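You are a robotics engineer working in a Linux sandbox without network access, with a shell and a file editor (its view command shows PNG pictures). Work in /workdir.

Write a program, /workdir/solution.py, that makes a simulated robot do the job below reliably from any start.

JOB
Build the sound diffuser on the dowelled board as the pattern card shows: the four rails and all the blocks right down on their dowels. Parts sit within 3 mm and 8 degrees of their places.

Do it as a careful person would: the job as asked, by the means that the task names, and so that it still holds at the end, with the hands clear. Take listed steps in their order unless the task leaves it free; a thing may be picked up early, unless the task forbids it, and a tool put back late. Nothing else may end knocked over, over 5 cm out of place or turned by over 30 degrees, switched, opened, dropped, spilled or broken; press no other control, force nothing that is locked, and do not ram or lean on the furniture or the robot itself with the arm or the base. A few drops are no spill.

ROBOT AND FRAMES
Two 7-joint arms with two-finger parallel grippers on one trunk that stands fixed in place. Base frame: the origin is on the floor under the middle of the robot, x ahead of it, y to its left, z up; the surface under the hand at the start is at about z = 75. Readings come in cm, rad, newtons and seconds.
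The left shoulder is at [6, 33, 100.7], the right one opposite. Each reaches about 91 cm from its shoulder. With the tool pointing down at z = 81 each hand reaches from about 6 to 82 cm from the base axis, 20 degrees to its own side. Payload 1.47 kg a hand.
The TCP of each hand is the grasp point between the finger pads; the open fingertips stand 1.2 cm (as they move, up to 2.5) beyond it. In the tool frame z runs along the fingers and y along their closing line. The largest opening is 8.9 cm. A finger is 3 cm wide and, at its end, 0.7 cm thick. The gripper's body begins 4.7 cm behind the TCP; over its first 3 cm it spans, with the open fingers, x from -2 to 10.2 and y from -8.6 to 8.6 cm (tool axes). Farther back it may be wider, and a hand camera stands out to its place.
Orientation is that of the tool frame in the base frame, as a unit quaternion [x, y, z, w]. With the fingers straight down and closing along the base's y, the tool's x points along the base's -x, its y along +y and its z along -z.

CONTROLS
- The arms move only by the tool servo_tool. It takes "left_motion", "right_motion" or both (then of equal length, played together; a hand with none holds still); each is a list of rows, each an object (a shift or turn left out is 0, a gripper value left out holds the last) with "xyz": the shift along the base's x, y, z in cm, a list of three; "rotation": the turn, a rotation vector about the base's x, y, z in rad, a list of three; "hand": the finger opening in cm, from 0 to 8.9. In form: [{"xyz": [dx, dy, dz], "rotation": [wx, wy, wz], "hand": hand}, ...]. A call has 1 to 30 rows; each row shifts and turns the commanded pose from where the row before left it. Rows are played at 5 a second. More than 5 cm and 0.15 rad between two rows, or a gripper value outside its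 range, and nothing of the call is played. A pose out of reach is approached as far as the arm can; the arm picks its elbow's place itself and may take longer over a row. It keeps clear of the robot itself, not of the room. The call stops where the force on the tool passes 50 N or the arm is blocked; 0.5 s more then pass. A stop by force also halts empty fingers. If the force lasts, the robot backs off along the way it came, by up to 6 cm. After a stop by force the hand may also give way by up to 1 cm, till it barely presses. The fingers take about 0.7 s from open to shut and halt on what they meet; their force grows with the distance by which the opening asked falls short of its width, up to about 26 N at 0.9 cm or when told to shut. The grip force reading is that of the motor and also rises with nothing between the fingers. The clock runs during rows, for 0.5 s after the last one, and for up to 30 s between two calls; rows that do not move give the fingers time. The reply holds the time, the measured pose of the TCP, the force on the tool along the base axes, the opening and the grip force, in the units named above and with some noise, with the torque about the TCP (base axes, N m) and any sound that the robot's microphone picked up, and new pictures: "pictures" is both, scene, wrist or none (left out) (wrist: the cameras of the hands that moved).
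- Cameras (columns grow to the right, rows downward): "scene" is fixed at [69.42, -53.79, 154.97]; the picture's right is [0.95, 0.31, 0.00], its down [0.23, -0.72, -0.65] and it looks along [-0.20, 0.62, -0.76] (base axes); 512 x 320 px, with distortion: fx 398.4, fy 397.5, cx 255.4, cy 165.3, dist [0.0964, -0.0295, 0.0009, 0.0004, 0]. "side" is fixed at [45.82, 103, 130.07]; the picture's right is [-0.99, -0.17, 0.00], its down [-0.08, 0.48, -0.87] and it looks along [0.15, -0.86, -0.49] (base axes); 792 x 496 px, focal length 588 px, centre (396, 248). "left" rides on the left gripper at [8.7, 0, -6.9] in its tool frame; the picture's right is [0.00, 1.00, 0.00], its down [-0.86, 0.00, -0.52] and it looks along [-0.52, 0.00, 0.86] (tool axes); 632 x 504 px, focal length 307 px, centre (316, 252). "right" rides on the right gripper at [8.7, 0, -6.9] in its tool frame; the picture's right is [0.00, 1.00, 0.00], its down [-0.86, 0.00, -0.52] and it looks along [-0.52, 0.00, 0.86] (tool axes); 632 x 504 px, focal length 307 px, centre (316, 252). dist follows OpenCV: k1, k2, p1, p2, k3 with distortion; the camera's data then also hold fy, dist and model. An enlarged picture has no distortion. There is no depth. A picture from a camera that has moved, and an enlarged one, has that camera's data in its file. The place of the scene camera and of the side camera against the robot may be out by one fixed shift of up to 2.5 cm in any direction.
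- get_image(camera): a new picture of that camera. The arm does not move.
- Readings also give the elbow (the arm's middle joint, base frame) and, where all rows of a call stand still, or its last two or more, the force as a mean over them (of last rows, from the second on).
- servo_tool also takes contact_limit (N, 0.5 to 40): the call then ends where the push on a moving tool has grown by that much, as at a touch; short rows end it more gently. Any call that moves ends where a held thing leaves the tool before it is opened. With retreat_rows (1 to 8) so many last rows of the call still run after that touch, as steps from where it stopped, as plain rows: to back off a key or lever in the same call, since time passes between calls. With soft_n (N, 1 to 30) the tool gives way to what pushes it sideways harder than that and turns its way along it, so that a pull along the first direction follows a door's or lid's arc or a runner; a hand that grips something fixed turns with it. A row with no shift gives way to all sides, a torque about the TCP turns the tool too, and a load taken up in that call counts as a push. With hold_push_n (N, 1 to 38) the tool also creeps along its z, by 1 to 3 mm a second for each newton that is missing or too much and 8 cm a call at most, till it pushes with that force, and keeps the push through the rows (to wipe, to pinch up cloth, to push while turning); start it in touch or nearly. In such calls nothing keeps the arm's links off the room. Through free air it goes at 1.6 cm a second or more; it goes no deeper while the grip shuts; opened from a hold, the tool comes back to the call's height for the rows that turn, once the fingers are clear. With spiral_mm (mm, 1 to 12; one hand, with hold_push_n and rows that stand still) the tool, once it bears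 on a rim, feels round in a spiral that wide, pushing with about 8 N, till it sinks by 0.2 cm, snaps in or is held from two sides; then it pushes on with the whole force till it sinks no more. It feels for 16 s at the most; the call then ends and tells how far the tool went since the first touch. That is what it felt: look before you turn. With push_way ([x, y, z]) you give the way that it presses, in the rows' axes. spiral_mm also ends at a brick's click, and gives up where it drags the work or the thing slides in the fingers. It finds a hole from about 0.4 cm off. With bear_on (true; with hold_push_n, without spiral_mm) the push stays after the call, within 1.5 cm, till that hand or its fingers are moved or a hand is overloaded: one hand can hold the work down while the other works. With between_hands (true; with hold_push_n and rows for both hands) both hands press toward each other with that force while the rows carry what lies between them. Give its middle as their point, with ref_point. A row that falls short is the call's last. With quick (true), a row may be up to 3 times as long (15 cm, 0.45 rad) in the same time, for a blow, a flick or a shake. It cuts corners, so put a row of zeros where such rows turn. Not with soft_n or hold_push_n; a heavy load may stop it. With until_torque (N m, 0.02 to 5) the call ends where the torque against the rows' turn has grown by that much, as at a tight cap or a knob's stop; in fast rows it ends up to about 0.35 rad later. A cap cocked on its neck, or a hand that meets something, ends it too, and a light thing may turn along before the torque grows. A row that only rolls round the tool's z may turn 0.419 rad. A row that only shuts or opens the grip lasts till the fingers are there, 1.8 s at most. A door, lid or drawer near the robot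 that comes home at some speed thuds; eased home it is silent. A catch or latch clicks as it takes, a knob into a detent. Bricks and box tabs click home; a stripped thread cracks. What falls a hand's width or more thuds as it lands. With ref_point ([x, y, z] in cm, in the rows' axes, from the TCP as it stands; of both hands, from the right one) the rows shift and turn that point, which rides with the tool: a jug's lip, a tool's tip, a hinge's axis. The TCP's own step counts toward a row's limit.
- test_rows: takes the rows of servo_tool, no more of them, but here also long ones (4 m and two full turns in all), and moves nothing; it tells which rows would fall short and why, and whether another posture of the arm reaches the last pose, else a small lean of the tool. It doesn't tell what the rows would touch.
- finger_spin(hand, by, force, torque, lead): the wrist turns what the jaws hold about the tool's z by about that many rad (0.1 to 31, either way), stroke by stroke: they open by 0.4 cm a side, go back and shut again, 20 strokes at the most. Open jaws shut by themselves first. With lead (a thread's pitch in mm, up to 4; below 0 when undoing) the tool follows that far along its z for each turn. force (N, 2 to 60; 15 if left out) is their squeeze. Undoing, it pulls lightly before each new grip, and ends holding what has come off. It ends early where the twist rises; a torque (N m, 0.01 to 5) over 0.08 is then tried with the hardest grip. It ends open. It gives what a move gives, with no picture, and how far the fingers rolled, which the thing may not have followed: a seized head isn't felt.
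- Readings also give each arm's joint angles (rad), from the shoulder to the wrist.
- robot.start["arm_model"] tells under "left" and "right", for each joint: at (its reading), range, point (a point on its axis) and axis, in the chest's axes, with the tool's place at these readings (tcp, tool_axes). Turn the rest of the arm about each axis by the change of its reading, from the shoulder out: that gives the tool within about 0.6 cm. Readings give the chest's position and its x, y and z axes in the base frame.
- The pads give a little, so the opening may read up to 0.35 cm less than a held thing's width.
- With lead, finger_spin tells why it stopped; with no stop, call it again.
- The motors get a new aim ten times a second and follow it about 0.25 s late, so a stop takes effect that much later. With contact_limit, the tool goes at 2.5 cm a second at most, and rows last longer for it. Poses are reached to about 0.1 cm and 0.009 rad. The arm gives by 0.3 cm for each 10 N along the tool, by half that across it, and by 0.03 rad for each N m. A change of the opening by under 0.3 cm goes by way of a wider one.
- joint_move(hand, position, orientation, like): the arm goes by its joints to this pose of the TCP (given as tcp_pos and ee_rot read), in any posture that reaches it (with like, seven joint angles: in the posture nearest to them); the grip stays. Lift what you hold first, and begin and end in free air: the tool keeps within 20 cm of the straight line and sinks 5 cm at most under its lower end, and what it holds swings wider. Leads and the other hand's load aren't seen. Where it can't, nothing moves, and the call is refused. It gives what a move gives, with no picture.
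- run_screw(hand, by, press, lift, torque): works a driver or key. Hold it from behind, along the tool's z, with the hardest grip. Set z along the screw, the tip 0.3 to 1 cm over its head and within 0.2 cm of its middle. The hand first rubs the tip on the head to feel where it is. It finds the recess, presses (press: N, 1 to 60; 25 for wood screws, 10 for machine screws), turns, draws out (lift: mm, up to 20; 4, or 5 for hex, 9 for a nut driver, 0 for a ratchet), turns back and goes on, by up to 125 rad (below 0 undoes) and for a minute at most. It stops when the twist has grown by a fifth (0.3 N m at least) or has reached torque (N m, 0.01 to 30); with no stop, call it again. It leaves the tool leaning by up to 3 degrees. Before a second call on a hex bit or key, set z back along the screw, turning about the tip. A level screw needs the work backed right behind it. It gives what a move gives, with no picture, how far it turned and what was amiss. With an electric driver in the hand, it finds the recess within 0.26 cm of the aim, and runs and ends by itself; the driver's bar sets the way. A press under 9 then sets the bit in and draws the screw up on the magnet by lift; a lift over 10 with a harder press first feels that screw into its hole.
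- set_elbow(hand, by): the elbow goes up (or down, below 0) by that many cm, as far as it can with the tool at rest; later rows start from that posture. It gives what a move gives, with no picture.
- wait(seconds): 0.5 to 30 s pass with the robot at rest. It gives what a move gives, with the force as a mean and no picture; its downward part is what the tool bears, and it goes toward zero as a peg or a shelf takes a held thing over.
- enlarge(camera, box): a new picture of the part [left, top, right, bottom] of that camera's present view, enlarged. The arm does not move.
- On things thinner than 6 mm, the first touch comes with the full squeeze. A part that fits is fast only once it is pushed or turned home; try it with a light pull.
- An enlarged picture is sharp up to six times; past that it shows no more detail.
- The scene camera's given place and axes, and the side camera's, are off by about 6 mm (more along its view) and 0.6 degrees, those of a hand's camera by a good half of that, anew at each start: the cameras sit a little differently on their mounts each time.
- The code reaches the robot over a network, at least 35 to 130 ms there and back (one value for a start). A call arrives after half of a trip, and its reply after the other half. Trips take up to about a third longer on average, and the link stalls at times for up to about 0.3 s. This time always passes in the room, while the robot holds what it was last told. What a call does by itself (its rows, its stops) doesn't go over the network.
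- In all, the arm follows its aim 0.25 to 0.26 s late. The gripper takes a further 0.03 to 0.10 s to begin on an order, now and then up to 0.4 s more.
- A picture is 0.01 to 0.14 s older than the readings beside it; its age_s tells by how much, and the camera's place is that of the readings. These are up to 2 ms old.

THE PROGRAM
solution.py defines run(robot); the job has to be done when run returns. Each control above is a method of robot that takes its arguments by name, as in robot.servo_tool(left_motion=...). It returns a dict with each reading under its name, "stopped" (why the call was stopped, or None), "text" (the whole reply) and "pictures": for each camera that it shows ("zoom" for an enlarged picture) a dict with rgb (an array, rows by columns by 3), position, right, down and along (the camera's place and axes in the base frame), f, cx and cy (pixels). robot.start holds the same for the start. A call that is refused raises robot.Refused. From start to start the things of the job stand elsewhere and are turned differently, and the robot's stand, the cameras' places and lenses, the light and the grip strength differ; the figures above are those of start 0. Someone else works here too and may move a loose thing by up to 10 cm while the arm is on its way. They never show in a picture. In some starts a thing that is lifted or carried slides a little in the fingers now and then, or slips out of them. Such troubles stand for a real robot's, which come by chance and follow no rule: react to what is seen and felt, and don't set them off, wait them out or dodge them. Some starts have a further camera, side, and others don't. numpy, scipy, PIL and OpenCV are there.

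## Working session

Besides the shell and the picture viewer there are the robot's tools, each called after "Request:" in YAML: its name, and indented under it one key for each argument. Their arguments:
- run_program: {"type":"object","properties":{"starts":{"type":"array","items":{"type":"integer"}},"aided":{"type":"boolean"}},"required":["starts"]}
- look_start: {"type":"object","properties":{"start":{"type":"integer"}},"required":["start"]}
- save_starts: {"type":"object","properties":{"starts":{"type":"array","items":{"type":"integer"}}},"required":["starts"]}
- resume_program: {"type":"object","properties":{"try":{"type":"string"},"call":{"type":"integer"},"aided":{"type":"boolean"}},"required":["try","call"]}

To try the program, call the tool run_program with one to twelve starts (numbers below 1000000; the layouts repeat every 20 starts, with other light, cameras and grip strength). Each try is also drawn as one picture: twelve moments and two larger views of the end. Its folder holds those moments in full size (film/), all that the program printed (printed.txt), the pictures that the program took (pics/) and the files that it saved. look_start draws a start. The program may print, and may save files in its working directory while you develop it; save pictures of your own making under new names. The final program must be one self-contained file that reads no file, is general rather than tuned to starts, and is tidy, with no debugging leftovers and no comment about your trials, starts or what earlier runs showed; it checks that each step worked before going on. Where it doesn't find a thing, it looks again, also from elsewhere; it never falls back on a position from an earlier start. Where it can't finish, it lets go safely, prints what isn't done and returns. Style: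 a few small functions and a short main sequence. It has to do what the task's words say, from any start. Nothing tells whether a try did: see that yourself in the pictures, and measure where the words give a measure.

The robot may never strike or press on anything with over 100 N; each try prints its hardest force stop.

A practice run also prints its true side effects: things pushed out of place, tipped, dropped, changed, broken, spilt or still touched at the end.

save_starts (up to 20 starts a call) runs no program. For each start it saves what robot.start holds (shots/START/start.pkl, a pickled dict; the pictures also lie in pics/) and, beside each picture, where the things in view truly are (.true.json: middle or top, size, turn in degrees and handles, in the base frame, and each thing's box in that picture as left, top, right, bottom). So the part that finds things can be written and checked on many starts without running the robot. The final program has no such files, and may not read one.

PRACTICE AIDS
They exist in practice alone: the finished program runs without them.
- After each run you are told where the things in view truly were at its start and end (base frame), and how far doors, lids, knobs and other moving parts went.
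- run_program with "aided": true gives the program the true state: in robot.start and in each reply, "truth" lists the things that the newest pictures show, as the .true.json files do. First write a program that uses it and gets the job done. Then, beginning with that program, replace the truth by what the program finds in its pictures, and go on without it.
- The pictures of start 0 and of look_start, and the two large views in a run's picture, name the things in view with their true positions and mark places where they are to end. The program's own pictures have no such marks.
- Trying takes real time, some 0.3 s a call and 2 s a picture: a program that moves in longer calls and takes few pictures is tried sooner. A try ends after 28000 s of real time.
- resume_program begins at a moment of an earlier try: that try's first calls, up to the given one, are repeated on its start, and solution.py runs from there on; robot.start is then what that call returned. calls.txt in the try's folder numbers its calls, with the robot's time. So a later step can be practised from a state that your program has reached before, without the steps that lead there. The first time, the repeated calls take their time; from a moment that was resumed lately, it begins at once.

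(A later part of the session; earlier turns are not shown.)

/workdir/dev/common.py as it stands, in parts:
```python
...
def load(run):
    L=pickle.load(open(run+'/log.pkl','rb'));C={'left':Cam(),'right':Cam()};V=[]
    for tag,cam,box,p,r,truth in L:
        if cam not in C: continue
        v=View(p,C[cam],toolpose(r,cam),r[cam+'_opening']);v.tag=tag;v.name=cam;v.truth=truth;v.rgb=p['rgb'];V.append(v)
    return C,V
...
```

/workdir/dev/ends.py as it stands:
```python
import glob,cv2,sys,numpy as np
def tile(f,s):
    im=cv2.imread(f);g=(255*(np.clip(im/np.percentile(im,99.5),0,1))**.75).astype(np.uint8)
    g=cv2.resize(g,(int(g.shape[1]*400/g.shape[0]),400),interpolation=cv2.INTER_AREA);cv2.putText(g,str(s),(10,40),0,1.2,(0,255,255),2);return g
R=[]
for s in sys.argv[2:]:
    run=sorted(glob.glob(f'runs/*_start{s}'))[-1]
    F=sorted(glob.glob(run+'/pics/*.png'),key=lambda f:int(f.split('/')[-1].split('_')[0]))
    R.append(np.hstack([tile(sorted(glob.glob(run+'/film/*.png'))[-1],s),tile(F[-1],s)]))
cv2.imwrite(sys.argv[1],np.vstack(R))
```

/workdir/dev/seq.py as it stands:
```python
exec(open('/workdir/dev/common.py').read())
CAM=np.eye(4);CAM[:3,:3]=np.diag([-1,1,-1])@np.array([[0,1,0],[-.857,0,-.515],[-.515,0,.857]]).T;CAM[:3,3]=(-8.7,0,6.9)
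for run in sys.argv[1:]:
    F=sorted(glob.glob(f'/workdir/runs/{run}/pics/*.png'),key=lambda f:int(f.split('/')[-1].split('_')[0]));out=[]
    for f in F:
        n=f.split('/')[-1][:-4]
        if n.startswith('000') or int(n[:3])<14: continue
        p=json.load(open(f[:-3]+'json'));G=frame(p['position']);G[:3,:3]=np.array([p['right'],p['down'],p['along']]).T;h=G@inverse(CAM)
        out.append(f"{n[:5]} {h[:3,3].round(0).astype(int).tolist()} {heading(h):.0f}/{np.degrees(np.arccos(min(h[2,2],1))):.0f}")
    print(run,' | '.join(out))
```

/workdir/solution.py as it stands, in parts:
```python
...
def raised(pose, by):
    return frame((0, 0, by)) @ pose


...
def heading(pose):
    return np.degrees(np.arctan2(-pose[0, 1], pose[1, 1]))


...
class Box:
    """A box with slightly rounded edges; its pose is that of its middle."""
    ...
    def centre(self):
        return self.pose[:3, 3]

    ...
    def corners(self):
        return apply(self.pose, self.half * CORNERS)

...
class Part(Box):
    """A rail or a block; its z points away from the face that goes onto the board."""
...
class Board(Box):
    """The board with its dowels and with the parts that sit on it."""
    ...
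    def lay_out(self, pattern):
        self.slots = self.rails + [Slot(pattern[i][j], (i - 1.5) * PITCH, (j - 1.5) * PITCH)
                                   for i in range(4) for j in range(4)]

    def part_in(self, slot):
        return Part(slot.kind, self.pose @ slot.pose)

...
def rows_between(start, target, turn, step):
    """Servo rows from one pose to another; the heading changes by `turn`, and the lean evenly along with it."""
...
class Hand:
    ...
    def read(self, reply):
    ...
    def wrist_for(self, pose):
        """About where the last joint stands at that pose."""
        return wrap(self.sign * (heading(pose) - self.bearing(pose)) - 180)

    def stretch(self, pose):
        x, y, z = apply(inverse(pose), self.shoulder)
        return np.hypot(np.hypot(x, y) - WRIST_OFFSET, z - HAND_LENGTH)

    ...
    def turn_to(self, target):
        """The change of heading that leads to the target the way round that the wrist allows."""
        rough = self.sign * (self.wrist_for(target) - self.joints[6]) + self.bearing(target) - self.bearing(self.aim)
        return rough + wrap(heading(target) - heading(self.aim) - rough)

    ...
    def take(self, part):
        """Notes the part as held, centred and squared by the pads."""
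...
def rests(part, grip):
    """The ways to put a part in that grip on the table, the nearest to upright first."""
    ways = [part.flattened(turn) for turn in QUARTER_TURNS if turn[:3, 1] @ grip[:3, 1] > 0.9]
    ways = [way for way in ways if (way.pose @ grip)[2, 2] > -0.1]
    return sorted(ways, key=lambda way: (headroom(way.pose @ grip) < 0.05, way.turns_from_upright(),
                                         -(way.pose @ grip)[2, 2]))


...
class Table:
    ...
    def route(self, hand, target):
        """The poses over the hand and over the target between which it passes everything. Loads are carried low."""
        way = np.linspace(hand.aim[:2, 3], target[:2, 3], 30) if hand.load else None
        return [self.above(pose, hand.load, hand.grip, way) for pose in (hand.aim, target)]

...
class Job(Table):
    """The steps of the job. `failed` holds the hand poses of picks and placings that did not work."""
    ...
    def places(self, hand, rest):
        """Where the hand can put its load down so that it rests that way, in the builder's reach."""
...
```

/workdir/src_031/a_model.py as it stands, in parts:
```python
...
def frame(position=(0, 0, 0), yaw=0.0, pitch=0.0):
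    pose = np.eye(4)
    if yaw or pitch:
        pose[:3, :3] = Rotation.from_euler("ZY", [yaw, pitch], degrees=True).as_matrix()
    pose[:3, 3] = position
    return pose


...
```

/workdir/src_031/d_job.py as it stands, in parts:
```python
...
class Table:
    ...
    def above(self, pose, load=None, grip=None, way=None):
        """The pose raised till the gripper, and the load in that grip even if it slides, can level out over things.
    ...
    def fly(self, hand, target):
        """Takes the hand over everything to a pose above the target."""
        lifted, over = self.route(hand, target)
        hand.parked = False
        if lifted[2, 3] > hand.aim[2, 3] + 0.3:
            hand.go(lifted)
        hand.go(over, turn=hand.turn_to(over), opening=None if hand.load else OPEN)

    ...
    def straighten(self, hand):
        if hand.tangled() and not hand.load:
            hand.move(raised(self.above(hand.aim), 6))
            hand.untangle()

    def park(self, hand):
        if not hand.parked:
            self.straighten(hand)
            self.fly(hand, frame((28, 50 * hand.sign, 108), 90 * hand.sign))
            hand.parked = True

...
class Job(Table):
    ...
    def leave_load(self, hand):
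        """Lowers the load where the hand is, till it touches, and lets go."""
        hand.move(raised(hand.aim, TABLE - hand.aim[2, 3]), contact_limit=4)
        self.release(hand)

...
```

Request:
run_program:
  starts: [142,143,144,145,146]

```text
start 142: the program ran to its end; ended at 1595 s after 3642 calls; force stops 0; side effects: none; picture: runs/034_start142/film.png
truly, at the start (base frame, cm): dowelled board middle [53.6, 8.5, 76.7], turned -86.0 degrees; edge rail middle [56.1, 27.7, 76.3], turned 1.0 degrees; edge rail middle [54.8, 23.5, 76.3], turned -2.0 degrees; edge rail middle [58.9, -6.9, 76.3], turned 0.0 degrees; edge rail middle [61.6, -11.0, 76.3], turned -1.0 degrees; short diffuser block middle [40.0, 43.3, 77.5], turned -109.0 degrees; short diffuser block middle [41.4, 31.9, 77.5], turned -67.0 degrees; short diffuser block middle [45.7, -17.2, 77.5], turned -110.0 degrees; short diffuser block middle [56.9, -36.3, 77.5], turned 134.0 degrees; middle diffuser block middle [50.5, 41.2, 78.8], turned -77.0 degrees; middle diffuser block middle [49.6, 33.1, 78.8], turned -92.0 degrees; middle diffuser block middle [40.9, -9.6, 78.8], turned -93.0 degrees; middle diffuser block middle [53.2, -24.3, 78.8], turned -50.0 degrees; long diffuser block middle [58.0, 46.0, 80.0], turned -103.0 degrees; long diffuser block middle [58.0, 33.7, 80.0], turned -93.0 degrees; long diffuser block middle [58.3, -17.0, 80.0], turned -104.0 degrees
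truly, at the end (base frame, cm): dowelled board middle [53.6, 8.5, 76.7], turned -86.0 degrees; edge rail middle [44.1, 7.0, 78.1], turned 93.0 degrees; edge rail middle [52.2, 17.9, 78.1], turned 4.0 degrees; edge rail middle [54.9, -1.0, 78.1], turned -177.0 degrees; edge rail middle [63.0, 9.8, 78.1], turned 94.0 degrees; short diffuser block middle [55.9, 6.4, 79.3], turned -176.0 degrees; short diffuser block middle [47.0, 10.2, 79.3], turned -87.0 degrees; short diffuser block middle [51.1, 14.8, 79.3], turned 4.0 degrees; short diffuser block middle [47.6, 1.6, 79.3], turned 93.0 degrees; middle diffuser block middle [51.6, 6.2, 80.5], turned 3.0 degrees; middle diffuser block middle [55.6, 10.7, 80.5], turned -86.0 degrees; middle diffuser block middle [60.4, 2.4, 80.5], turned -87.0 degrees; middle diffuser block middle [46.7, 14.5, 80.5], turned 4.0 degrees; long diffuser block middle [51.8, 1.9, 81.8], turned -176.0 degrees; long diffuser block middle [47.3, 5.9, 81.8], turned -86.0 degrees; long diffuser block middle [55.3, 15.0, 81.8], turned 93.0 degrees
the rail part slipped out of the fingers
the orange part slipped out of the fingers
the orange part slipped out of the fingers
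the elbow would come too low
the orange part slipped out of the fingers
the teal part slipped out of the fingers
there is no room to set a part down
there is no room to set a part down
there is no room to set a part down
there is no room to set a part down
there is no room to set a part down
there is no room to set a part down
there is no room to set a part down
there is no room to set a part down
there is no room to set a part down
there is no room to set a part down
there is no room to set a part down
there is no room to set a part down
there is no room to set a part down
Not done, still to be seated: brown, brown, brown

start 143: the program ran to its end; ended at 1046 s after 558 calls; force stops 0; side effects: none; picture: runs/034_start143/film.png
truly, at the start (base frame, cm): dowelled board middle [54.9, 24.7, 76.7], turned -88.0 degrees; edge rail middle [56.9, 42.4, 76.3], turned 5.0 degrees; edge rail middle [56.8, 37.8, 76.3], turned 0.0 degrees; edge rail middle [62.9, 9.2, 76.3], turned 3.0 degrees; edge rail middle [59.4, 3.9, 76.3], turned 3.0 degrees; short diffuser block middle [41.2, 55.8, 77.5], turned -71.0 degrees; short diffuser block middle [41.8, 45.3, 77.5], turned -64.0 degrees; short diffuser block middle [42.5, 0.0, 77.5], turned -65.0 degrees; short diffuser block middle [43.5, -13.4, 77.5], turned -78.0 degrees; middle diffuser block middle [50.2, 58.2, 78.8], turned -59.0 degrees; middle diffuser block middle [39.7, 36.9, 78.8], turned -87.0 degrees; middle diffuser block middle [53.8, -3.2, 78.8], turned -95.0 degrees; middle diffuser block middle [51.5, -12.5, 78.8], turned -62.0 degrees; long diffuser block middle [58.4, 56.0, 80.0], turned -82.0 degrees; long diffuser block middle [64.5, 49.5, 80.0], turned -79.0 degrees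; long diffuser block middle [60.6, -3.9, 80.0], turned -92.0 degrees
truly, at the end (base frame, cm): dowelled board middle [54.9, 24.7, 76.7], turned -88.0 degrees; edge rail middle [45.4, 23.5, 78.1], turned 92.0 degrees; edge rail middle [53.7, 34.1, 78.1], turned 2.0 degrees; edge rail middle [64.3, 25.8, 78.1], turned -88.0 degrees; edge rail middle [56.1, 15.2, 78.1], turned -178.0 degrees; short diffuser block middle [57.1, 22.6, 79.3], turned 2.0 degrees; short diffuser block middle [48.3, 26.5, 79.3], turned 2.0 degrees; short diffuser block middle [52.4, 31.0, 79.3], turned 2.0 degrees; short diffuser block middle [48.7, 18.0, 79.3], turned -178.0 degrees; middle diffuser block middle [48.2, 30.8, 80.5], turned -88.0 degrees; middle diffuser block middle [61.6, 18.5, 80.5], turned 92.0 degrees; middle diffuser block middle [56.9, 26.9, 80.5], turned 2.0 degrees; middle diffuser block middle [52.8, 22.4, 80.5], turned 93.0 degrees; long diffuser block middle [56.8, 31.2, 81.8], turned -178.0 degrees; long diffuser block middle [53.0, 18.1, 81.8], turned 93.0 degrees; long diffuser block middle [48.5, 22.3, 81.8], turned 93.0 degrees
The diffuser is built.

start 144: the program ran to its end; ended at 1076 s after 567 calls; force stops 0; side effects: none; picture: runs/034_start144/film.png
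truly, at the start (base frame, cm): dowelled board middle [50.0, 17.3, 76.7], turned -89.0 degrees; edge rail middle [51.0, 37.5, 76.3], turned -1.0 degrees; edge rail middle [49.6, 32.7, 76.3], turned 174.0 degrees; edge rail middle [55.5, 2.9, 76.3], turned 1.0 degrees; edge rail middle [51.9, -1.5, 76.3], turned 0.0 degrees; short diffuser block middle [38.9, 54.6, 77.5], turned -117.0 degrees; short diffuser block middle [36.5, 38.9, 77.5], turned -87.0 degrees; short diffuser block middle [35.5, -6.9, 77.5], turned -108.0 degrees; short diffuser block middle [36.8, -13.4, 77.5], turned -95.0 degrees; middle diffuser block middle [53.9, 58.4, 78.8], turned -179.0 degrees; middle diffuser block middle [45.4, 42.1, 78.8], turned -89.0 degrees; middle diffuser block middle [35.5, 1.1, 78.8], turned -60.0 degrees; middle diffuser block middle [45.8, -19.9, 78.8], turned -75.0 degrees; long diffuser block middle [54.6, 51.2, 80.0], turned -65.0 degrees; long diffuser block middle [54.0, 42.3, 80.0], turned -88.0 degrees; long diffuser block middle [53.5, -7.5, 80.0], turned -113.0 degrees
truly, at the end (base frame, cm): dowelled board middle [50.0, 17.3, 76.7], turned -89.0 degrees; edge rail middle [59.5, 18.3, 78.1], turned -89.0 degrees; edge rail middle [40.5, 16.3, 78.1], turned -89.0 degrees; edge rail middle [49.0, 26.7, 78.1], turned -179.0 degrees; edge rail middle [50.9, 7.8, 78.1], turned 1.0 degrees; short diffuser block middle [43.7, 10.7, 79.3], turned -179.0 degrees; short diffuser block middle [43.5, 19.3, 79.3], turned 1.0 degrees; short diffuser block middle [47.7, 23.7, 79.3], turned -89.0 degrees; short diffuser block middle [52.2, 15.1, 79.3], turned -179.0 degrees; middle diffuser block middle [43.4, 23.6, 80.5], turned -89.0 degrees; middle diffuser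 block middle [52.1, 19.4, 80.5], turned -88.0 degrees; middle diffuser block middle [56.6, 10.9, 80.5], turned -179.0 degrees; middle diffuser block middle [47.9, 15.1, 80.5], turned 91.0 degrees; long diffuser block middle [52.0, 23.7, 81.8], turned -89.0 degrees; long diffuser block middle [48.0, 10.8, 81.8], turned -179.0 degrees; long diffuser block middle [43.6, 15.0, 81.8], turned 1.0 degrees
the hand met something on its way
the rail part slipped out of the fingers
the orange part slipped out of the fingers
the teal part slipped out of the fingers
The diffuser is built.

start 145: the program ran to its end; ended at 1068 s after 576 calls; force stops 0; side effects: none; picture: runs/034_start145/film.png
truly, at the start (base frame, cm): dowelled board middle [55.0, 23.9, 76.7], turned -84.0 degrees; edge rail middle [57.7, 42.7, 76.3], turned 0.0 degrees; edge rail middle [54.4, 38.5, 76.3], turned -5.0 degrees; edge rail middle [58.6, 7.3, 76.3], turned 0.0 degrees; edge rail middle [58.2, 3.1, 76.3], turned 0.0 degrees; short diffuser block middle [44.5, 56.9, 77.5], turned -67.0 degrees; short diffuser block middle [40.5, 41.7, 77.5], turned -84.0 degrees; short diffuser block middle [43.7, -7.2, 77.5], turned -84.0 degrees; short diffuser block middle [44.9, -21.4, 77.5], turned -49.0 degrees; middle diffuser block middle [51.3, 61.7, 78.8], turned -96.0 degrees; middle diffuser block middle [51.6, 48.5, 78.8], turned -98.0 degrees; middle diffuser block middle [52.9, -3.0, 78.8], turned -87.0 degrees; middle diffuser block middle [51.4, -10.6, 78.8], turned -84.0 degrees; long diffuser block middle [58.1, 57.2, 80.0], turned 16.0 degrees; long diffuser block middle [62.8, 48.9, 80.0], turned -118.0 degrees; long diffuser block middle [59.2, -2.0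, 80.0], turned -92.0 degrees
truly, at the end (base frame, cm): dowelled board middle [55.0, 23.9, 76.7], turned -84.0 degrees; edge rail middle [64.4, 25.7, 78.1], turned -84.0 degrees; edge rail middle [45.7, 22.0, 78.1], turned 96.0 degrees; edge rail middle [53.3, 33.2, 78.1], turned 6.0 degrees; edge rail middle [56.9, 14.5, 78.1], turned -174.0 degrees; short diffuser block middle [57.4, 21.9, 79.3], turned 6.0 degrees; short diffuser block middle [52.2, 30.0, 79.3], turned -173.0 degrees; short diffuser block middle [48.4, 25.3, 79.3], turned 97.0 degrees; short diffuser block middle [49.3, 16.7, 79.3], turned -174.0 degrees; middle diffuser block middle [47.9, 29.6, 80.5], turned 97.0 degrees; middle diffuser block middle [62.1, 18.1, 80.5], turned 96.0 degrees; middle diffuser block middle [53.1, 21.5, 80.5], turned 96.0 degrees; middle diffuser block middle [57.0, 26.2, 80.5], turned 7.0 degrees; long diffuser block middle [56.5, 30.5, 81.8], turned -84.0 degrees; long diffuser block middle [48.8, 21.0, 81.8], turned 96.0 degrees; long diffuser block middle [53.6, 17.2, 81.8], turned 96.0 degrees
The diffuser is built.

start 146: the program ran to its end; ended at 1069 s after 576 calls; force stops 0; side effects: none; picture: runs/034_start146/film.png
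truly, at the start (base frame, cm): dowelled board middle [41.1, 17.6, 76.7], turned -96.0 degrees; edge rail middle [40.8, 36.9, 76.3], turned 1.0 degrees; edge rail middle [38.5, 31.8, 76.3], turned 2.0 degrees; edge rail middle [40.9, 3.4, 76.3], turned 1.0 degrees; edge rail middle [42.9, -0.6, 76.3], turned -3.0 degrees; short diffuser block middle [29.1, 63.4, 77.5], turned -22.0 degrees; short diffuser block middle [24.6, 33.5, 77.5], turned -109.0 degrees; short diffuser block middle [35.7, -11.5, 77.5], turned -87.0 degrees; short diffuser block middle [35.8, -29.5, 77.5], turned 18.0 degrees; middle diffuser block middle [37.1, 50.4, 78.8], turned -95.0 degrees; middle diffuser block middle [35.3, 43.4, 78.8], turned -91.0 degrees; middle diffuser block middle [25.1, -0.2, 78.8], turned -101.0 degrees; middle diffuser block middle [33.5, -17.6, 78.8], turned -95.0 degrees; long diffuser block middle [44.0, 51.1, 80.0], turned -105.0 degrees; long diffuser block middle [42.7, 43.1, 80.0], turned -101.0 degrees; long diffuser block middle [43.3, -8.4, 80.0], turned -80.0 degrees
truly, at the end (base frame, cm): dowelled board middle [41.1, 17.6, 76.7], turned -96.0 degrees; edge rail middle [50.7, 17.3, 78.1], turned -96.0 degrees; edge rail middle [41.4, 27.1, 78.1], turned -7.0 degrees; edge rail middle [31.6, 17.8, 78.1], turned -96.0 degrees; edge rail middle [40.9, 8.0, 78.1], turned -6.0 degrees; short diffuser block middle [35.0, 20.4, 79.3], turned 175.0 degrees; short diffuser block middle [43.0, 15.2, 79.3], turned 83.0 degrees; short diffuser block middle [39.7, 24.2, 79.3], turned -96.0 degrees; short diffuser block middle [34.0, 11.9, 79.3], turned 84.0 degrees; middle diffuser block middle [38.7, 15.7, 80.5], turned 84.0 degrees; middle diffuser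 block middle [43.5, 19.5, 80.5], turned 174.0 degrees; middle diffuser block middle [46.8, 10.4, 80.5], turned 174.0 degrees; middle diffuser block middle [35.4, 24.7, 80.5], turned -5.0 degrees; long diffuser block middle [34.5, 16.1, 81.8], turned 84.0 degrees; long diffuser block middle [44.0, 23.7, 81.8], turned -7.0 degrees; long diffuser block middle [38.3, 11.4, 81.8], turned 174.0 degrees
the hand met something on its way
the elbow would come too low
the teal part slipped out of the fingers
the brown part slipped out of the fingers
The diffuser is built.
```

```bash
cd /workdir; awk '{print $4}' runs/034_start142/calls.txt | uniq -c | tail -14; grep -v test_rows runs/034_start142/calls.txt | tail -32; python3 dev/seq.py 034_start142 | tr '|' '\n' | tail -14
```

```text
      1 get_image
      7 servo_tool
      1 get_image
      1 servo_tool
      1 test_rows
      1 servo_tool
      1 get_image
      3 servo_tool
   3016 test_rows
      3 servo_tool
      1 get_image
      1 servo_tool
      1 joint_move
      1 servo_tool
593 1181.8 s get_image
595 1186.4 s servo_tool
596 1186.5 s get_image
597 1189.1 s servo_tool
598 1191.7 s servo_tool
599 1193.8 s servo_tool
600 1195.6 s servo_tool
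601 1202.2 s servo_tool
602 1202.3 s get_image
603 1204.3 s servo_tool
604 1204.5 s get_image
605 1206.5 s servo_tool
606 1208.0 s servo_tool
607 1213.0 s servo_tool
608 1214.0 s servo_tool
609 1217.8 s servo_tool
610 1219.4 s servo_tool
611 1220.6 s servo_tool
612 1220.7 s get_image
613 1224.8 s servo_tool
615 1230.0 s servo_tool
616 1230.0 s get_image
617 1233.6 s servo_tool
618 1236.2 s servo_tool
619 1237.8 s servo_tool
3636 1585.2 s servo_tool
3637 1586.9 s servo_tool
3638 1588.1 s servo_tool
3639 1588.2 s get_image
3640 1589.0 s servo_tool
3641 1592.1 s joint_move
3642 1595.3 s servo_tool
 608_l [55, 15, 93] 93/1 
 612_r [63, -29, 93] -171/0 
 619_r [53, -8, 90] -170/0 
 625_r [54, -8, 93] -169/0 
 631_l [54, -8, 93] 11/0 
 637_l [60, 11, 100] -177/0 
 639_l [60, 11, 98] -177/0 
 647_l [60, 11, 93] -176/1 
 650_l [67, 38, 96] 43/0 
 657_l [56, 2, 102] 3/0 
 659_l [56, 2, 100] 3/0 
 667_l [56, 2, 94] 3/0 
 671_r [77, -6, 94] 155/45 
 3699_ [80, -7, 94] 154/45
```

View /workdir/runs/034_start142/film.png

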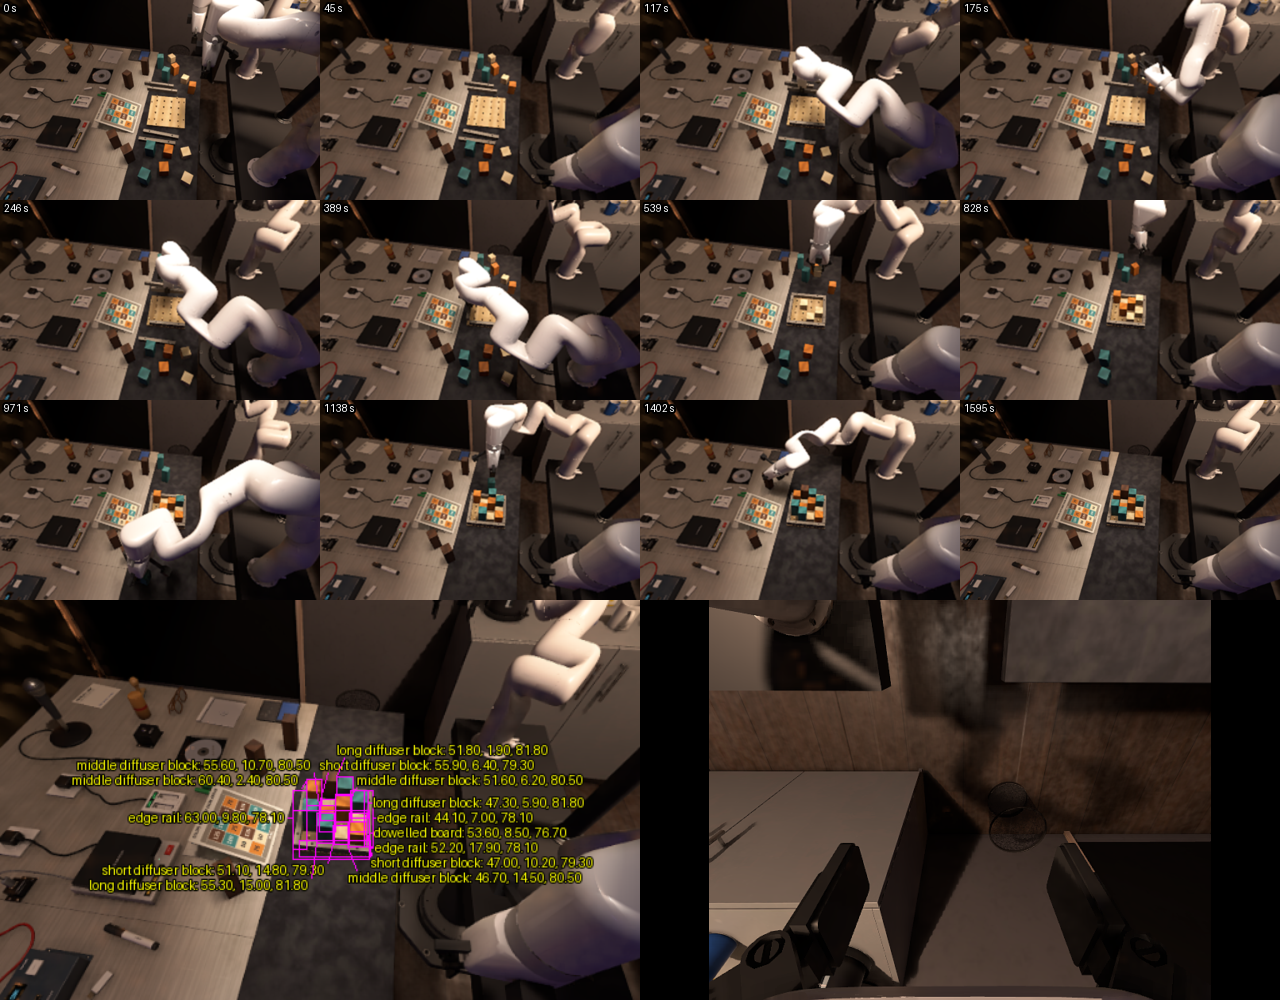

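```bash
cd /workdir; cmp solution.py final_031.py && echo same; grep -n "pick brown" runs/021_start42/log.txt | cut -c1-200; n=$(grep -n "pick brown@\[ *\(79\|80\)" runs/021_start42/log.txt | head -1 | cut -d: -f1); sed -n "$((n-1)),$((n+20))p" runs/021_start42/log.txt | cut -c1-230; python3 - <<'E'
import pickle,numpy as np
L=pickle.load(open('/workdir/dev/layouts.pkl','rb'))
print([(k,p[:3,3].round(1).tolist()) for k,p in L[2]['loose'] if k=='brown'], L[2]['card'][:3,3])
s=pickle.load(open('/workdir/shots/2/start.pkl','rb'));print(s['arm_model']['right'])
E
```

```text
same
628:[475 t=972 r=2218] > pick brown@[67.46 38.07 81.25] [39.2  0.   0. ] left [0.   0.   5.25] [0. 0. 0.] 
654:[494 t=1010 r=2297] > pick brown@[ 72.51 -21.    81.25] [-2.2  0.   0. ] right [-0.31  0.    5.41] [180.  15.   0.] 
672:[510 t=1038 r=2356] > pick brown@[ 49.12 -10.97  81.25] [-1.7  0.   0. ] left [0.   0.   5.25] [0. 0. 0.] 
702:[532 t=1086 r=2465] > pick brown@[80.32 -7.22 81.25] [-24.8   0.    0. ] left [-0.85  0.    5.1 ] [180.  45.   0.] 
719:[547 t=1114 r=2533] > pick brown@[ 49.08 -11.09  81.25] [-26.1   0.    0. ] left [0.   0.   5.25] [90.  0.  0.] 
748:[568 t=1158 r=2631] > pick brown@[75.86 32.24 81.25] [40.2  0.   0. ] left [-0.6   0.    5.29] [180.  30.   0.] 
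765:[583 t=1183 r=2676] > pick brown@[61.02 28.08 81.25] [39.6  0.   0. ] left [0.   0.   6.55] [0. 0. 0.] 
[532 t=1086 r=2465] > move_aside brown@[80.32 -7.22 81.25] [-24.8   0.    0. ] 
[532 t=1086 r=2465] > pick brown@[80.32 -7.22 81.25] [-24.8   0.    0. ] left [-0.85  0.    5.1 ] [180.  45.   0.] 
[534 t=1089 r=2470]   move l [76.66 -5.53 94.29] [155.2  45.    0. ] err [-0.01  0.01 -0.01] [0.27 0.05 0.01] F [ 0.   0.8 -0.1] o 8.88 q [-18.  15.  17.] 4 st 58 
[535 t=1089 r=2473]   look left
[535 t=1089 r=2473]    fit brown 0.97 [80.28 -7.21 81.25] [-26.4   0.    0. ] moved [-0.04 -0.    0.  ] [-1.7  0.   0. ]
[536 t=1092 r=2476]   move l [76.67 -5.41 89.53] [153.6  45.    0. ] err [ 0.04  0.07 -0.04] [0.19 0.15 0.09] F [ 0.  -0.1  0.2] o 5.29 q [-18.   9.  17.] 2 st 58 6
[537 t=1094 r=2480]   move l [79.52 -6.83 86.35] [153.6  45.    0. ] err [ 0.01 -0.03 -0.07] [0.16 0.05 0.1 ] F [-0.3  0.   1.1] o 5.29 q [-17.  13.  15.] 2 st 61 6
[538 t=1096 r=2483] > set_down left 
[539 t=1096 r=2484]    place brown@[ 49.04 -10.99  81.25] [-26.2   0.    0. ] hand [ 48.29 -10.62  86.26] [153.8  44.9  -0. ]
[540 t=1098 r=2490]   move l [ 79.53  -6.84 101.9 ] [153.6  45.    0. ] err [-0.1   0.05 -0.01] [0.19 0.15 0.09] F [-0.4  0.1 -0.3] o 4.11 q [-14.  30.  10.] 2 st 62 
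[541 t=1102 r=2497]   move l [ 48.29 -10.62 101.9 ] [153.8  44.9  -0. ] err [-0.09  0.07  0.06] [ 0.15  0.58 -0.15] F [-0.4  0.1 -0.8] o 4.11 q [-46.  19.  60.] 20 st 41 
[542 t=1102 r=2500]   look left
[542 t=1102 r=2500]    load 0.95 in hand [ 2.92 -0.02 -4.5 ] slid [-0.03 -0.02 -0.36] [-0.2  2.4 -0. ]
[543 t=1109 r=2521]   move l [ 48.24 -10.61  87.74] [153.8  42.5   0.2] err [ 0.07 -0.03  0.02] [0.42 0.21 0.15] F [-0.2  1.  -0.8] o 4.11 q [-79.   8.  94.] 20 st 39 6
[544 t=1112 r=2526]    STOP stopped in row 10 (left hand): touch
[544 t=1112 r=2526]   move l [ 48.24 -10.61  85.74] [153.8  42.5   0.2] err [ 0.06 -0.14  0.66] [0.42 0.21 0.15] F [ 0.5 -0.6  1.1] o 4.11 q [-83.   7.  99.] 20 st 39 4
[546 t=1114 r=2530]   move l [ 48.3  -10.75  94.3 ] [153.8  42.5   0.2] err [-0.12  0.13  0.15] [0.3  0.13 0.12] F [ 0.2 -0.3  0.1] o 5.28 q [-58.  14.  72.] 20 st 40 
[547 t=1114 r=2532]   look left
[547 t=1114 r=2533] > pick brown@[ 49.08 -11.09  81.25] [-26.1   0.    0. ] left [0.   0.   5.25] [90.  0.  0.] 
[548 t=1116 r=2535]   move l [ 48.24 -10.68 100.37] [153.8  42.5   0.2] err [-0.09 -0.09  0.02] [0.32 0.24 0.11] F [0.1 0.  0.4] o 5.28 q [-44.  20.  58.] 20 st 42 
[548 t=1116 r=2535] > untangle 
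[549 t=1117 r=2538] < untangle [ 16. -23.  -9. 121.  -3.  82.   8.]
[('brown', [67.5, 38.1, 81.2]), ('brown', [72.5, -21.0, 81.2]), ('brown', [80.2, -7.2, 81.2]), ('brown', [75.9, 32.2, 81.2])] [79.82542489 15.33833495 79.33589838]
{'at': [-1.01421, -0.50318, 0.7086, 2.23193, 0.33004, 1.31912, 2.68624], 'range': [[-3.05433, 3.05433], [-2.02458, 2.05949], [-3.05433, 3.05433], [-0.05236, 3.15905], [-3.05433, 3.05433], [-1.65806, 3.10669], [-3.05433, 3.05433]], 'point': [[6.0, -33.0, 0.0], [6.0, -33.0, 0.0], [-1.46, -21.0, 25.67], [3.28, -22.16, 27.59], [35.82, -35.3, 26.17], [35.82, -35.3, 26.17], [42.64, -38.64, 16.47]], 'axis': [[0.0, 0.0, 1.0], [0.8491, 0.5283, 0.0], [-0.2547, 0.4094, 0.8761], [0.3436, 0.8852, -0.3138], [0.8699, -0.4259, -0.2489], [0.4397, 0.8981, 0.0001], [0.0001, 0.0, -1.0]], 'slides': [False, False, False, False, False, False, False], 'tcp': [42.65, -38.64, 1.49], 'tool_axes': [[-1.0, 0.0, -0.0001], [0.0, 1.0, 0.0], [0.0001, 0.0, -1.0]]}
```

```bash
cd /workdir && cat > dev/mk142.py <<'E'
import glob,pickle,sys,numpy as np
L=pickle.load(open('/workdir/dev/layouts.pkl','rb'))[2];st=pickle.load(open('/workdir/shots/2/start.pkl','rb'))
s='\n'.join(open(f).read().rstrip('\n')+'\n' for f in sorted(glob.glob('/workdir/src/*.py')))
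s+=f'''

np.set_printoptions(suppress=True,precision=1,linewidth=200)
def restore(robot):
    j=Job(robot);j.board=Board(np.array({L['board'][0].tolist()}));kk={[x[0] for x in L['board'][1][4:]]}
    j.board.lay_out([kk[i:i+4] for i in range(0,16,4)]);j.card=Box(np.array({L['card'].tolist()}),(21,19,9))
    j.loose=[Part(k,np.array(p)) for k,p in {[(k,p.tolist()) for k,p in L['loose']]}]
    j.room=Delaunay([c[:2] for t in (j.board,*j.loose) for c in t.corners()])
    for sl in j.board.slots: sl.filled=sl.kind!='brown' or np.linalg.norm(j.board.part_in(sl).centre[:2]-(56,2))<2
    j.loose=[p for p in j.loose if p.kind=='brown' and p.centre[0]>70]
    held=max(j.loose,key=lambda p:p.centre[0]);j.loose.remove(held);j.helper.take(held);j.builder.parked=True
    j.builder.usual=np.degrees({list(st['left_joint angles'])});j.helper.usual=np.degrees({list(st['right_joint angles'])})
    return j
'''+open(sys.argv[1]).read()
compile(s,'s','exec');open('/workdir/solution.py','w').write(s)
E
cat > dev/probe142.py <<'E'
def run(robot):
    j=restore(robot);h=j.helper
    print('pose',h.pose[:3,3],heading(h.pose),'joints',h.joints,'elbow',h.elbow,'wrist_for',h.wrist_for(h.pose),'stretch',h.stretch(h.pose))
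    def test(name,rows): print(name,len(rows),'rows:',robot.test_rows(right_motion=rows[:30])['text'][:330].replace('\n',' '))
    for dz in 4,8,12,16: test(f'lift {dz} st {h.stretch(raised(h.aim,dz)):.1f}',rows_between(h.aim,raised(h.aim,dz),0,20))
    rest=rests(h.load,h.grip)[0]
    for placed in itertools.islice(j.places(h,rest),5):
        pose=placed.pose@h.grip;a,b=j.route(h,pose)
        test(f'to {pose[:3,3]} yaw {heading(pose):.0f} lifted {a[2,3]:.1f} st {h.stretch(a):.1f} turn {h.turn_to(b):.0f}',rows_between(h.aim,a,0,20)+rows_between(a,b,h.turn_to(b),10)+rows_between(b,pose,0,20))
E
python3 dev/mk142.py dev/probe142.py && python3 dev/ends.py pics/ends_034.png 143 144 145 146 && python3 dev/measure5.py 143 144 145 146
```

```text
143 cal 0.94 end 0.64 board moved 0.7 mm
     | b0: dz -1.4mm +1d q0.46 | b1: dz -1.9mm +1d q0.57 | b2: dz +0.1mm +2d q0.39 | b3: dz -1.9mm -1d q0.39
    last picture brown [-0.7  0.4 -2.6] [-0.3 -0.1  0.6] [-0.2  0.2 -2.3]
    last picture teal [-0.3  0.6 -2.4] [-0.3 -0.4 -1.7]
144 cal 0.98 end 0.83 board moved 0.8 mm
     | b0: dz -0.9mm +0d q0.59 | b1: dz -0.4mm +6d q0.45 | b2: dz -2.1mm +4d q0.47 | b3: dz -0.8mm +0d q0.49
    last picture brown [-0.7  0.1 -1.5] [-0.1  0.1 -0.5] [-0.1  0.1 -0.9]
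    last picture teal [-0.4  0.2 -1.6] [-0.2  0.2 -1.3] [-0.4  0.6 -1.7]
145 cal 0.96 end 0.63 board moved 1.1 mm
     | b0: dz -1.2mm +3d q0.43 | b1: dz -1.2mm +4d q0.31 | b2: dz -2.0mm +6d q0.32 | b3: dz -1.4mm -1d q0.48
    last picture brown [-0.6  0.4 -2.5] [-0.3  0.5 -1.7] [-0.4  1.  -2.9]
    last picture teal [-0.5  0.7 -2.5] [-0.5  0.4 -2.1]
146 cal 0.93 end 0.58 board moved 0.3 mm
     | b0: dz -3.4mm -0d q0.47 | b1: dz -3.0mm +1d q0.59 | b2: dz -3.1mm -2d q0.41 | b3: dz -2.2mm -1d q0.45
    last picture brown [-1.1  1.  -3.9] [ 0.6  0.3 -2.5] [ 0.3 -0.1 -0.4] [-0.4  0.2 -2.6]
    last picture teal [-0.7  0.2 -2.9] [ 0.4  0.1 -1.4] [-0.2 -0.1 -2.6] [-0.5  0.4 -2.9]
```

View /workdir/pics/ends_034.png

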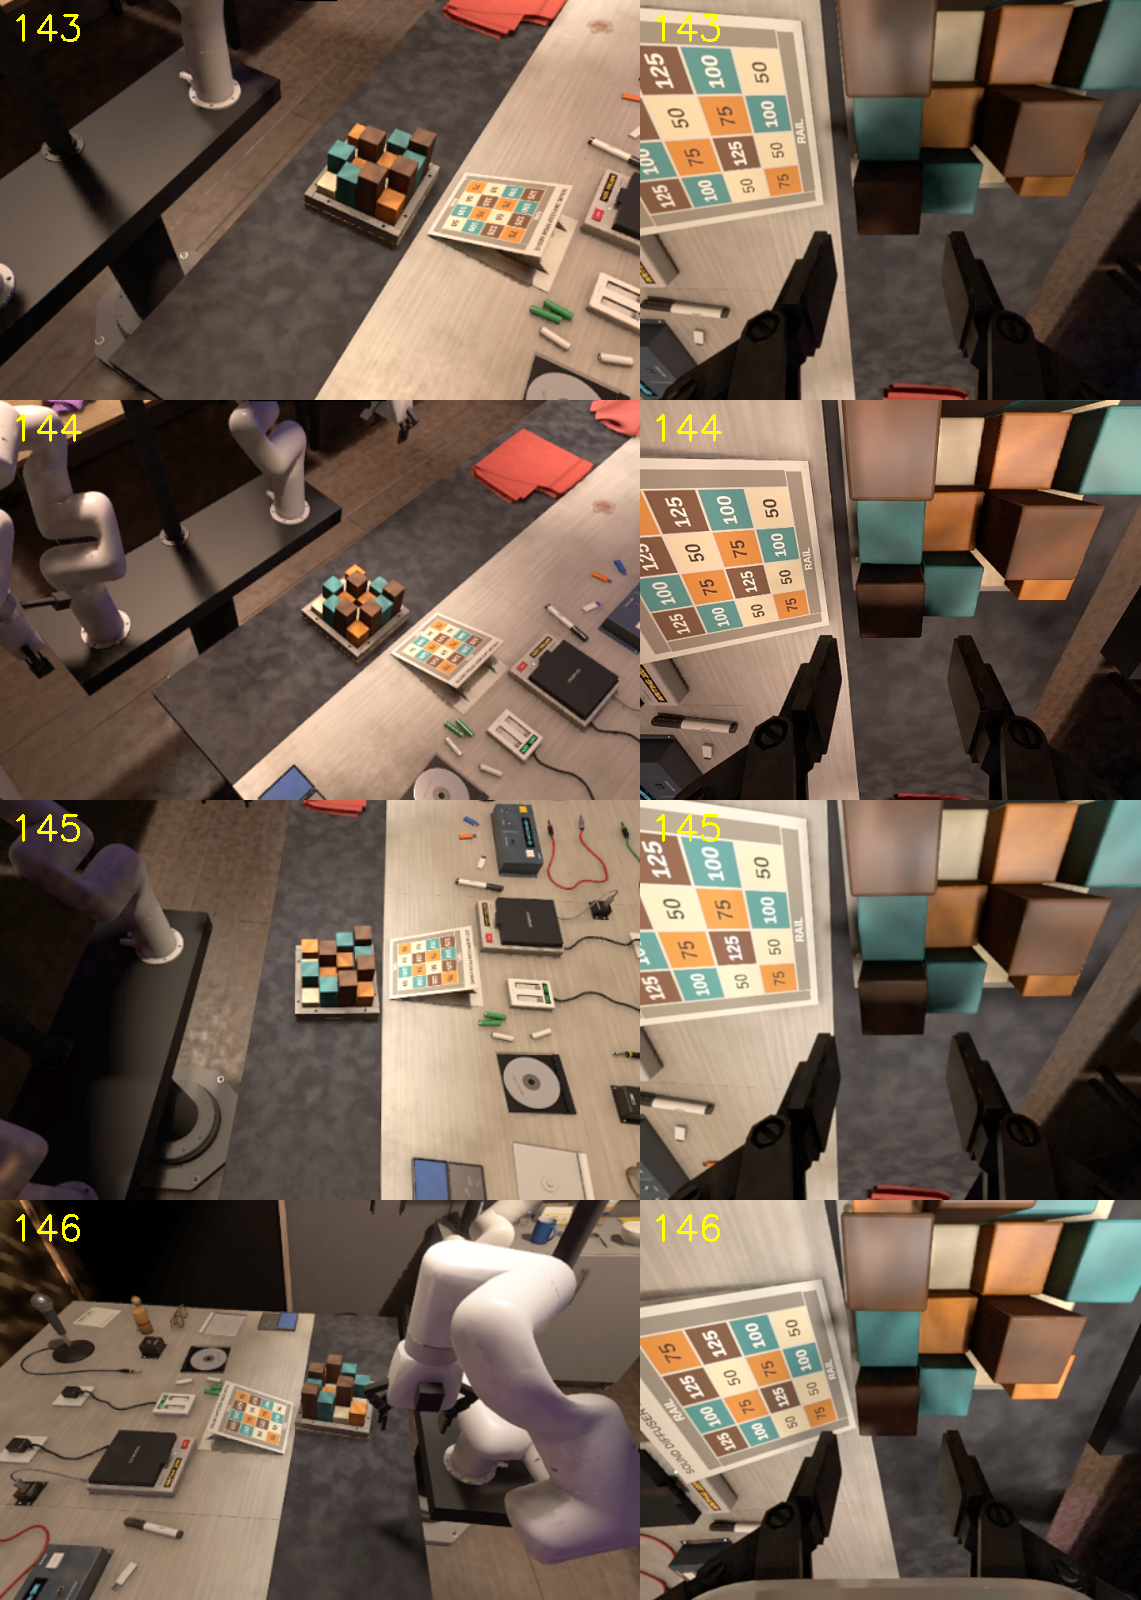

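Request:
resume_program:
  try: "034_start142"
  call: 619

```text
start 142: the program ran to its end; ended at 1239 s after 9 calls; force stops 0; side effects: diffuser brown is still touched; picture: runs/035_start142/film.png
truly, at the start (base frame, cm): dowelled board middle [53.6, 8.5, 76.7], turned -86.0 degrees; edge rail middle [56.1, 27.7, 76.3], turned 1.0 degrees; edge rail middle [54.8, 23.5, 76.3], turned -2.0 degrees; edge rail middle [58.9, -6.9, 76.3], turned 0.0 degrees; edge rail middle [61.6, -11.0, 76.3], turned -1.0 degrees; short diffuser block middle [40.0, 43.3, 77.5], turned -109.0 degrees; short diffuser block middle [41.4, 31.9, 77.5], turned -67.0 degrees; short diffuser block middle [45.7, -17.2, 77.5], turned -110.0 degrees; short diffuser block middle [56.9, -36.3, 77.5], turned 134.0 degrees; middle diffuser block middle [50.5, 41.2, 78.8], turned -77.0 degrees; middle diffuser block middle [49.6, 33.1, 78.8], turned -92.0 degrees; middle diffuser block middle [40.9, -9.6, 78.8], turned -93.0 degrees; middle diffuser block middle [53.2, -24.3, 78.8], turned -50.0 degrees; long diffuser block middle [58.0, 46.0, 80.0], turned -103.0 degrees; long diffuser block middle [58.0, 33.7, 80.0], turned -93.0 degrees; long diffuser block middle [58.3, -17.0, 80.0], turned -104.0 degrees
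truly, at the end (base frame, cm): dowelled board middle [53.6, 8.5, 76.7], turned -86.0 degrees; edge rail middle [44.1, 7.0, 78.1], turned 93.0 degrees; edge rail middle [52.2, 17.9, 78.1], turned 4.0 degrees; edge rail middle [54.9, -1.0, 78.1], turned -177.0 degrees; edge rail middle [63.0, 9.8, 78.1], turned 94.0 degrees; short diffuser block middle [55.9, 6.4, 79.3], turned -176.0 degrees; short diffuser block middle [47.0, 10.2, 79.3], turned -87.0 degrees; short diffuser block middle [51.1, 14.8, 79.3], turned 4.0 degrees; short diffuser block middle [47.6, 1.6, 79.3], turned 93.0 degrees; middle diffuser block middle [51.6, 6.2, 80.5], turned 3.0 degrees; middle diffuser block middle [55.6, 10.7, 80.5], turned -86.0 degrees; middle diffuser block middle [60.4, 2.4, 80.5], turned -87.0 degrees; middle diffuser block middle [46.7, 14.5, 80.5], turned 4.0 degrees; long diffuser block middle [51.8, 1.9, 81.8], turned -176.0 degrees; long diffuser block middle [47.3, 5.9, 81.8], turned -86.0 degrees; long diffuser block middle [55.3, 15.0, 81.8], turned 93.0 degrees
pose [79.6 -7.  86.4] 153.5458332241727 joints [ 175.6  -77.1 -105.6   63.1 -116.8   78.9   89.9] elbow [35.25, -30.13, 105.99] wrist_for 45.94263764467962 stretch 60.103150896154155
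lift 4 st 60.3 1 rows: every row is in reach
lift 8 st 60.7 1 rows: every row is in reach
lift 12 st 61.4 1 rows: right hand would fall short: row 1 (row 1: joint 1 at its end (1 is at the shoulder); short by 3.0 cm and 0.0 rad; another posture of the arm reaches the last pose)
lift 16 st 62.3 1 rows: right hand would fall short: row 1 (row 1: joint 1 at its end (1 is at the shoulder); short by 7.0 cm and 0.0 rad; another posture of the arm reaches the last pose)
to [ 48.5 -10.7  86.4] yaw 154 lifted 101.9 st 62.2 turn 0 6 rows: right hand would fall short: row 1 (row 1: joint 1 at its end (1 is at the shoulder); short by 6.5 cm and 0.0 rad; another posture of the arm reaches the last pose)
to [ 48.4 -11.2  86.4] yaw -161 lifted 101.8 st 62.1 turn 45 6 rows: right hand would fall short: row 1 (row 1: joint 1 at its end (1 is at the shoulder); short by 6.4 cm and 0.0 rad; another posture of the arm reaches the last pose)
to [ 48.7 -11.5  86.4] yaw -116 lifted 101.8 st 62.1 turn 90 7 rows: right hand would fall short: row 1 (row 1: joint 1 at its end (1 is at the shoulder); short by 6.4 cm and 0.0 rad; another posture of the arm reaches the last pose)
to [ 49.2 -11.6  86.4] yaw -71 lifted 101.8 st 62.1 turn 135 10 rows: right hand would fall short: row 1 (row 1: joint 1 at its end (1 is at the shoulder); short by 6.4 cm and 0.0 rad; another posture of the arm reaches the last pose)
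to [ 49.6 -11.2  86.4] yaw -26 lifted 101.8 st 62.1 turn 180 12 rows: right hand would fall short: row 1 (row 1: joint 1 at its end (1 is at the shoulder); short by 6.4 cm and 0.0 rad; another posture of the arm reaches the last pose)
```

```bash
cd /workdir && cat > dev/probe142b.py <<'E'
def run(robot):
    j=restore(robot);h=j.helper;part,grip,pose=h.load,h.grip,h.pose.copy()
    def say(w,h=h): print(w,h.side,h.pose[:3,3],'joints',h.joints,'elbow',h.elbow)
    def test(name,rows): print(name,len(rows),'rows:',robot.test_rows(right_motion=rows[:30])['text'][:200].replace('\n',' '))
    say('left parked',j.builder)
    j.leave_load(h);j.loose.append(part);say('released')
    h.usual=h.usual*(0,1,0,1,0,1,0);j.straighten(h);say('neutral')
    for rep in range(2):
        j.park(h);say('parked')
        for spot,yaw in ((63,-29),190),((53,-8),190),((45,-20),90):
            j.fly(h,frame((*spot,95),yaw));say('over')
    j.park(h);say('parked')
    lookout=raised(pose@frame((0,0,4.5)),4.5);a,b=j.route(h,lookout)
    test('whole',rows_between(h.aim,a,0,20)+rows_between(a,b,h.turn_to(b),10)+rows_between(b,pose,0,20)+rows_between(pose,j.above(pose,part,grip),0,20))
    j.fly(h,lookout);say('lookout')
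    test('lift',rows_between(h.aim,pose,0,20)+rows_between(pose,j.above(pose,part,grip),0,20))
    j.park(h);say('parked')
E
python3 dev/mk142.py dev/probe142b.py; python3 - <<'E'
import pickle,numpy as np
np.set_printoptions(suppress=True,precision=0,linewidth=200)
for k in range(20):
    s=pickle.load(open(f'/workdir/shots/{k}/start.pkl','rb'));print(k,np.degrees(s['left_joint angles']),np.degrees(s['right_joint angles']))
E
```

```text
0 [  39.  -14.  -14.  126.   -3.   67. -153.] [  81.  -30.  -47.  118.  -22.   85. -139.]
1 [  61.  -21.  -38.  111.  -13.   86. -154.] [  48.  -19.  -11.  120.   -4.   79. -142.]
2 [  26.    4.   11.  104.   -1.   71. -143.] [-58. -29.  41. 128.  19.  76. 154.]
3 [  61.  -28.  -23.  120.  -11.   87. -139.] [  82.  -30.  -48.  121.  -23.   81. -138.]
4 [  39.  -17.  -15.  120.   -4.   76. -154.] [  81.  -21.  -68.  119.  -21.   70. -158.]
5 [  40.  -15.  -14.  120.   -4.   75. -153.] [  83.  -24.  -51.  125.  -19.   72. -140.]
6 [  40.  -13.   -1.  110.   -0.   83. -142.] [  79.  -34.  -47.  125.  -25.   81. -138.]
7 [  29.   -2.    4.  107.    0.   74. -147.] [  80.  -34.  -44.  115.  -23.   91. -139.]
8 [  27.   -5.    2.  112.    0.   74. -150.] [  87.  -47.  -54.  120.  -36.   91. -138.]
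9 [  61.  -23.  -22.  118.   -9.   84. -139.] [-87. -26.  76. 116.  26.  72. 160.]
10 [  83.  -42.  -46.  120.  -29.   92. -135.] [  26.   -3.    5.  111.    0.   72. -149.]
11 [  11.    9.   19.  102.   -3.   69. -149.] [  75.  -42.  -40.  120.  -26.   94. -139.]
12 [  85.  -36.  -48.  119.  -26.   88. -136.] [  46.  -16.   -9.  111.   -2.   85. -142.]
13 [  44.   -7.   -3.  103.   -0.   84. -138.] [  75.  -43.  -40.  120.  -26.   95. -139.]
14 [  42.  -11.  -14.  115.   -3.   76. -151.] [  58.  -26.  -20.  118.   -9.   86. -140.]
15 [  61.  -32.  -24.  122.  -12.   87. -139.] [  79.  -34.  -45.  121.  -24.   85. -139.]
16 [  40.  -13.  -14.  118.   -3.   74. -152.] [  79.  -33.  -48.  125.  -24.   80. -138.]
17 [  37.   -8.  -18.  121.   -3.   67. -160.] [  43.   -8.  -14.  111.   -2.   77. -150.]
18 [  37.  -11.    2.  110.    0.   81. -141.] [-65. -18.  51. 119.  14.  72. 160.]
19 [  44.   -9.  -16.  118.   -3.   71. -151.] [  73.  -46.  -39.  122.  -27.   97. -139.]
```

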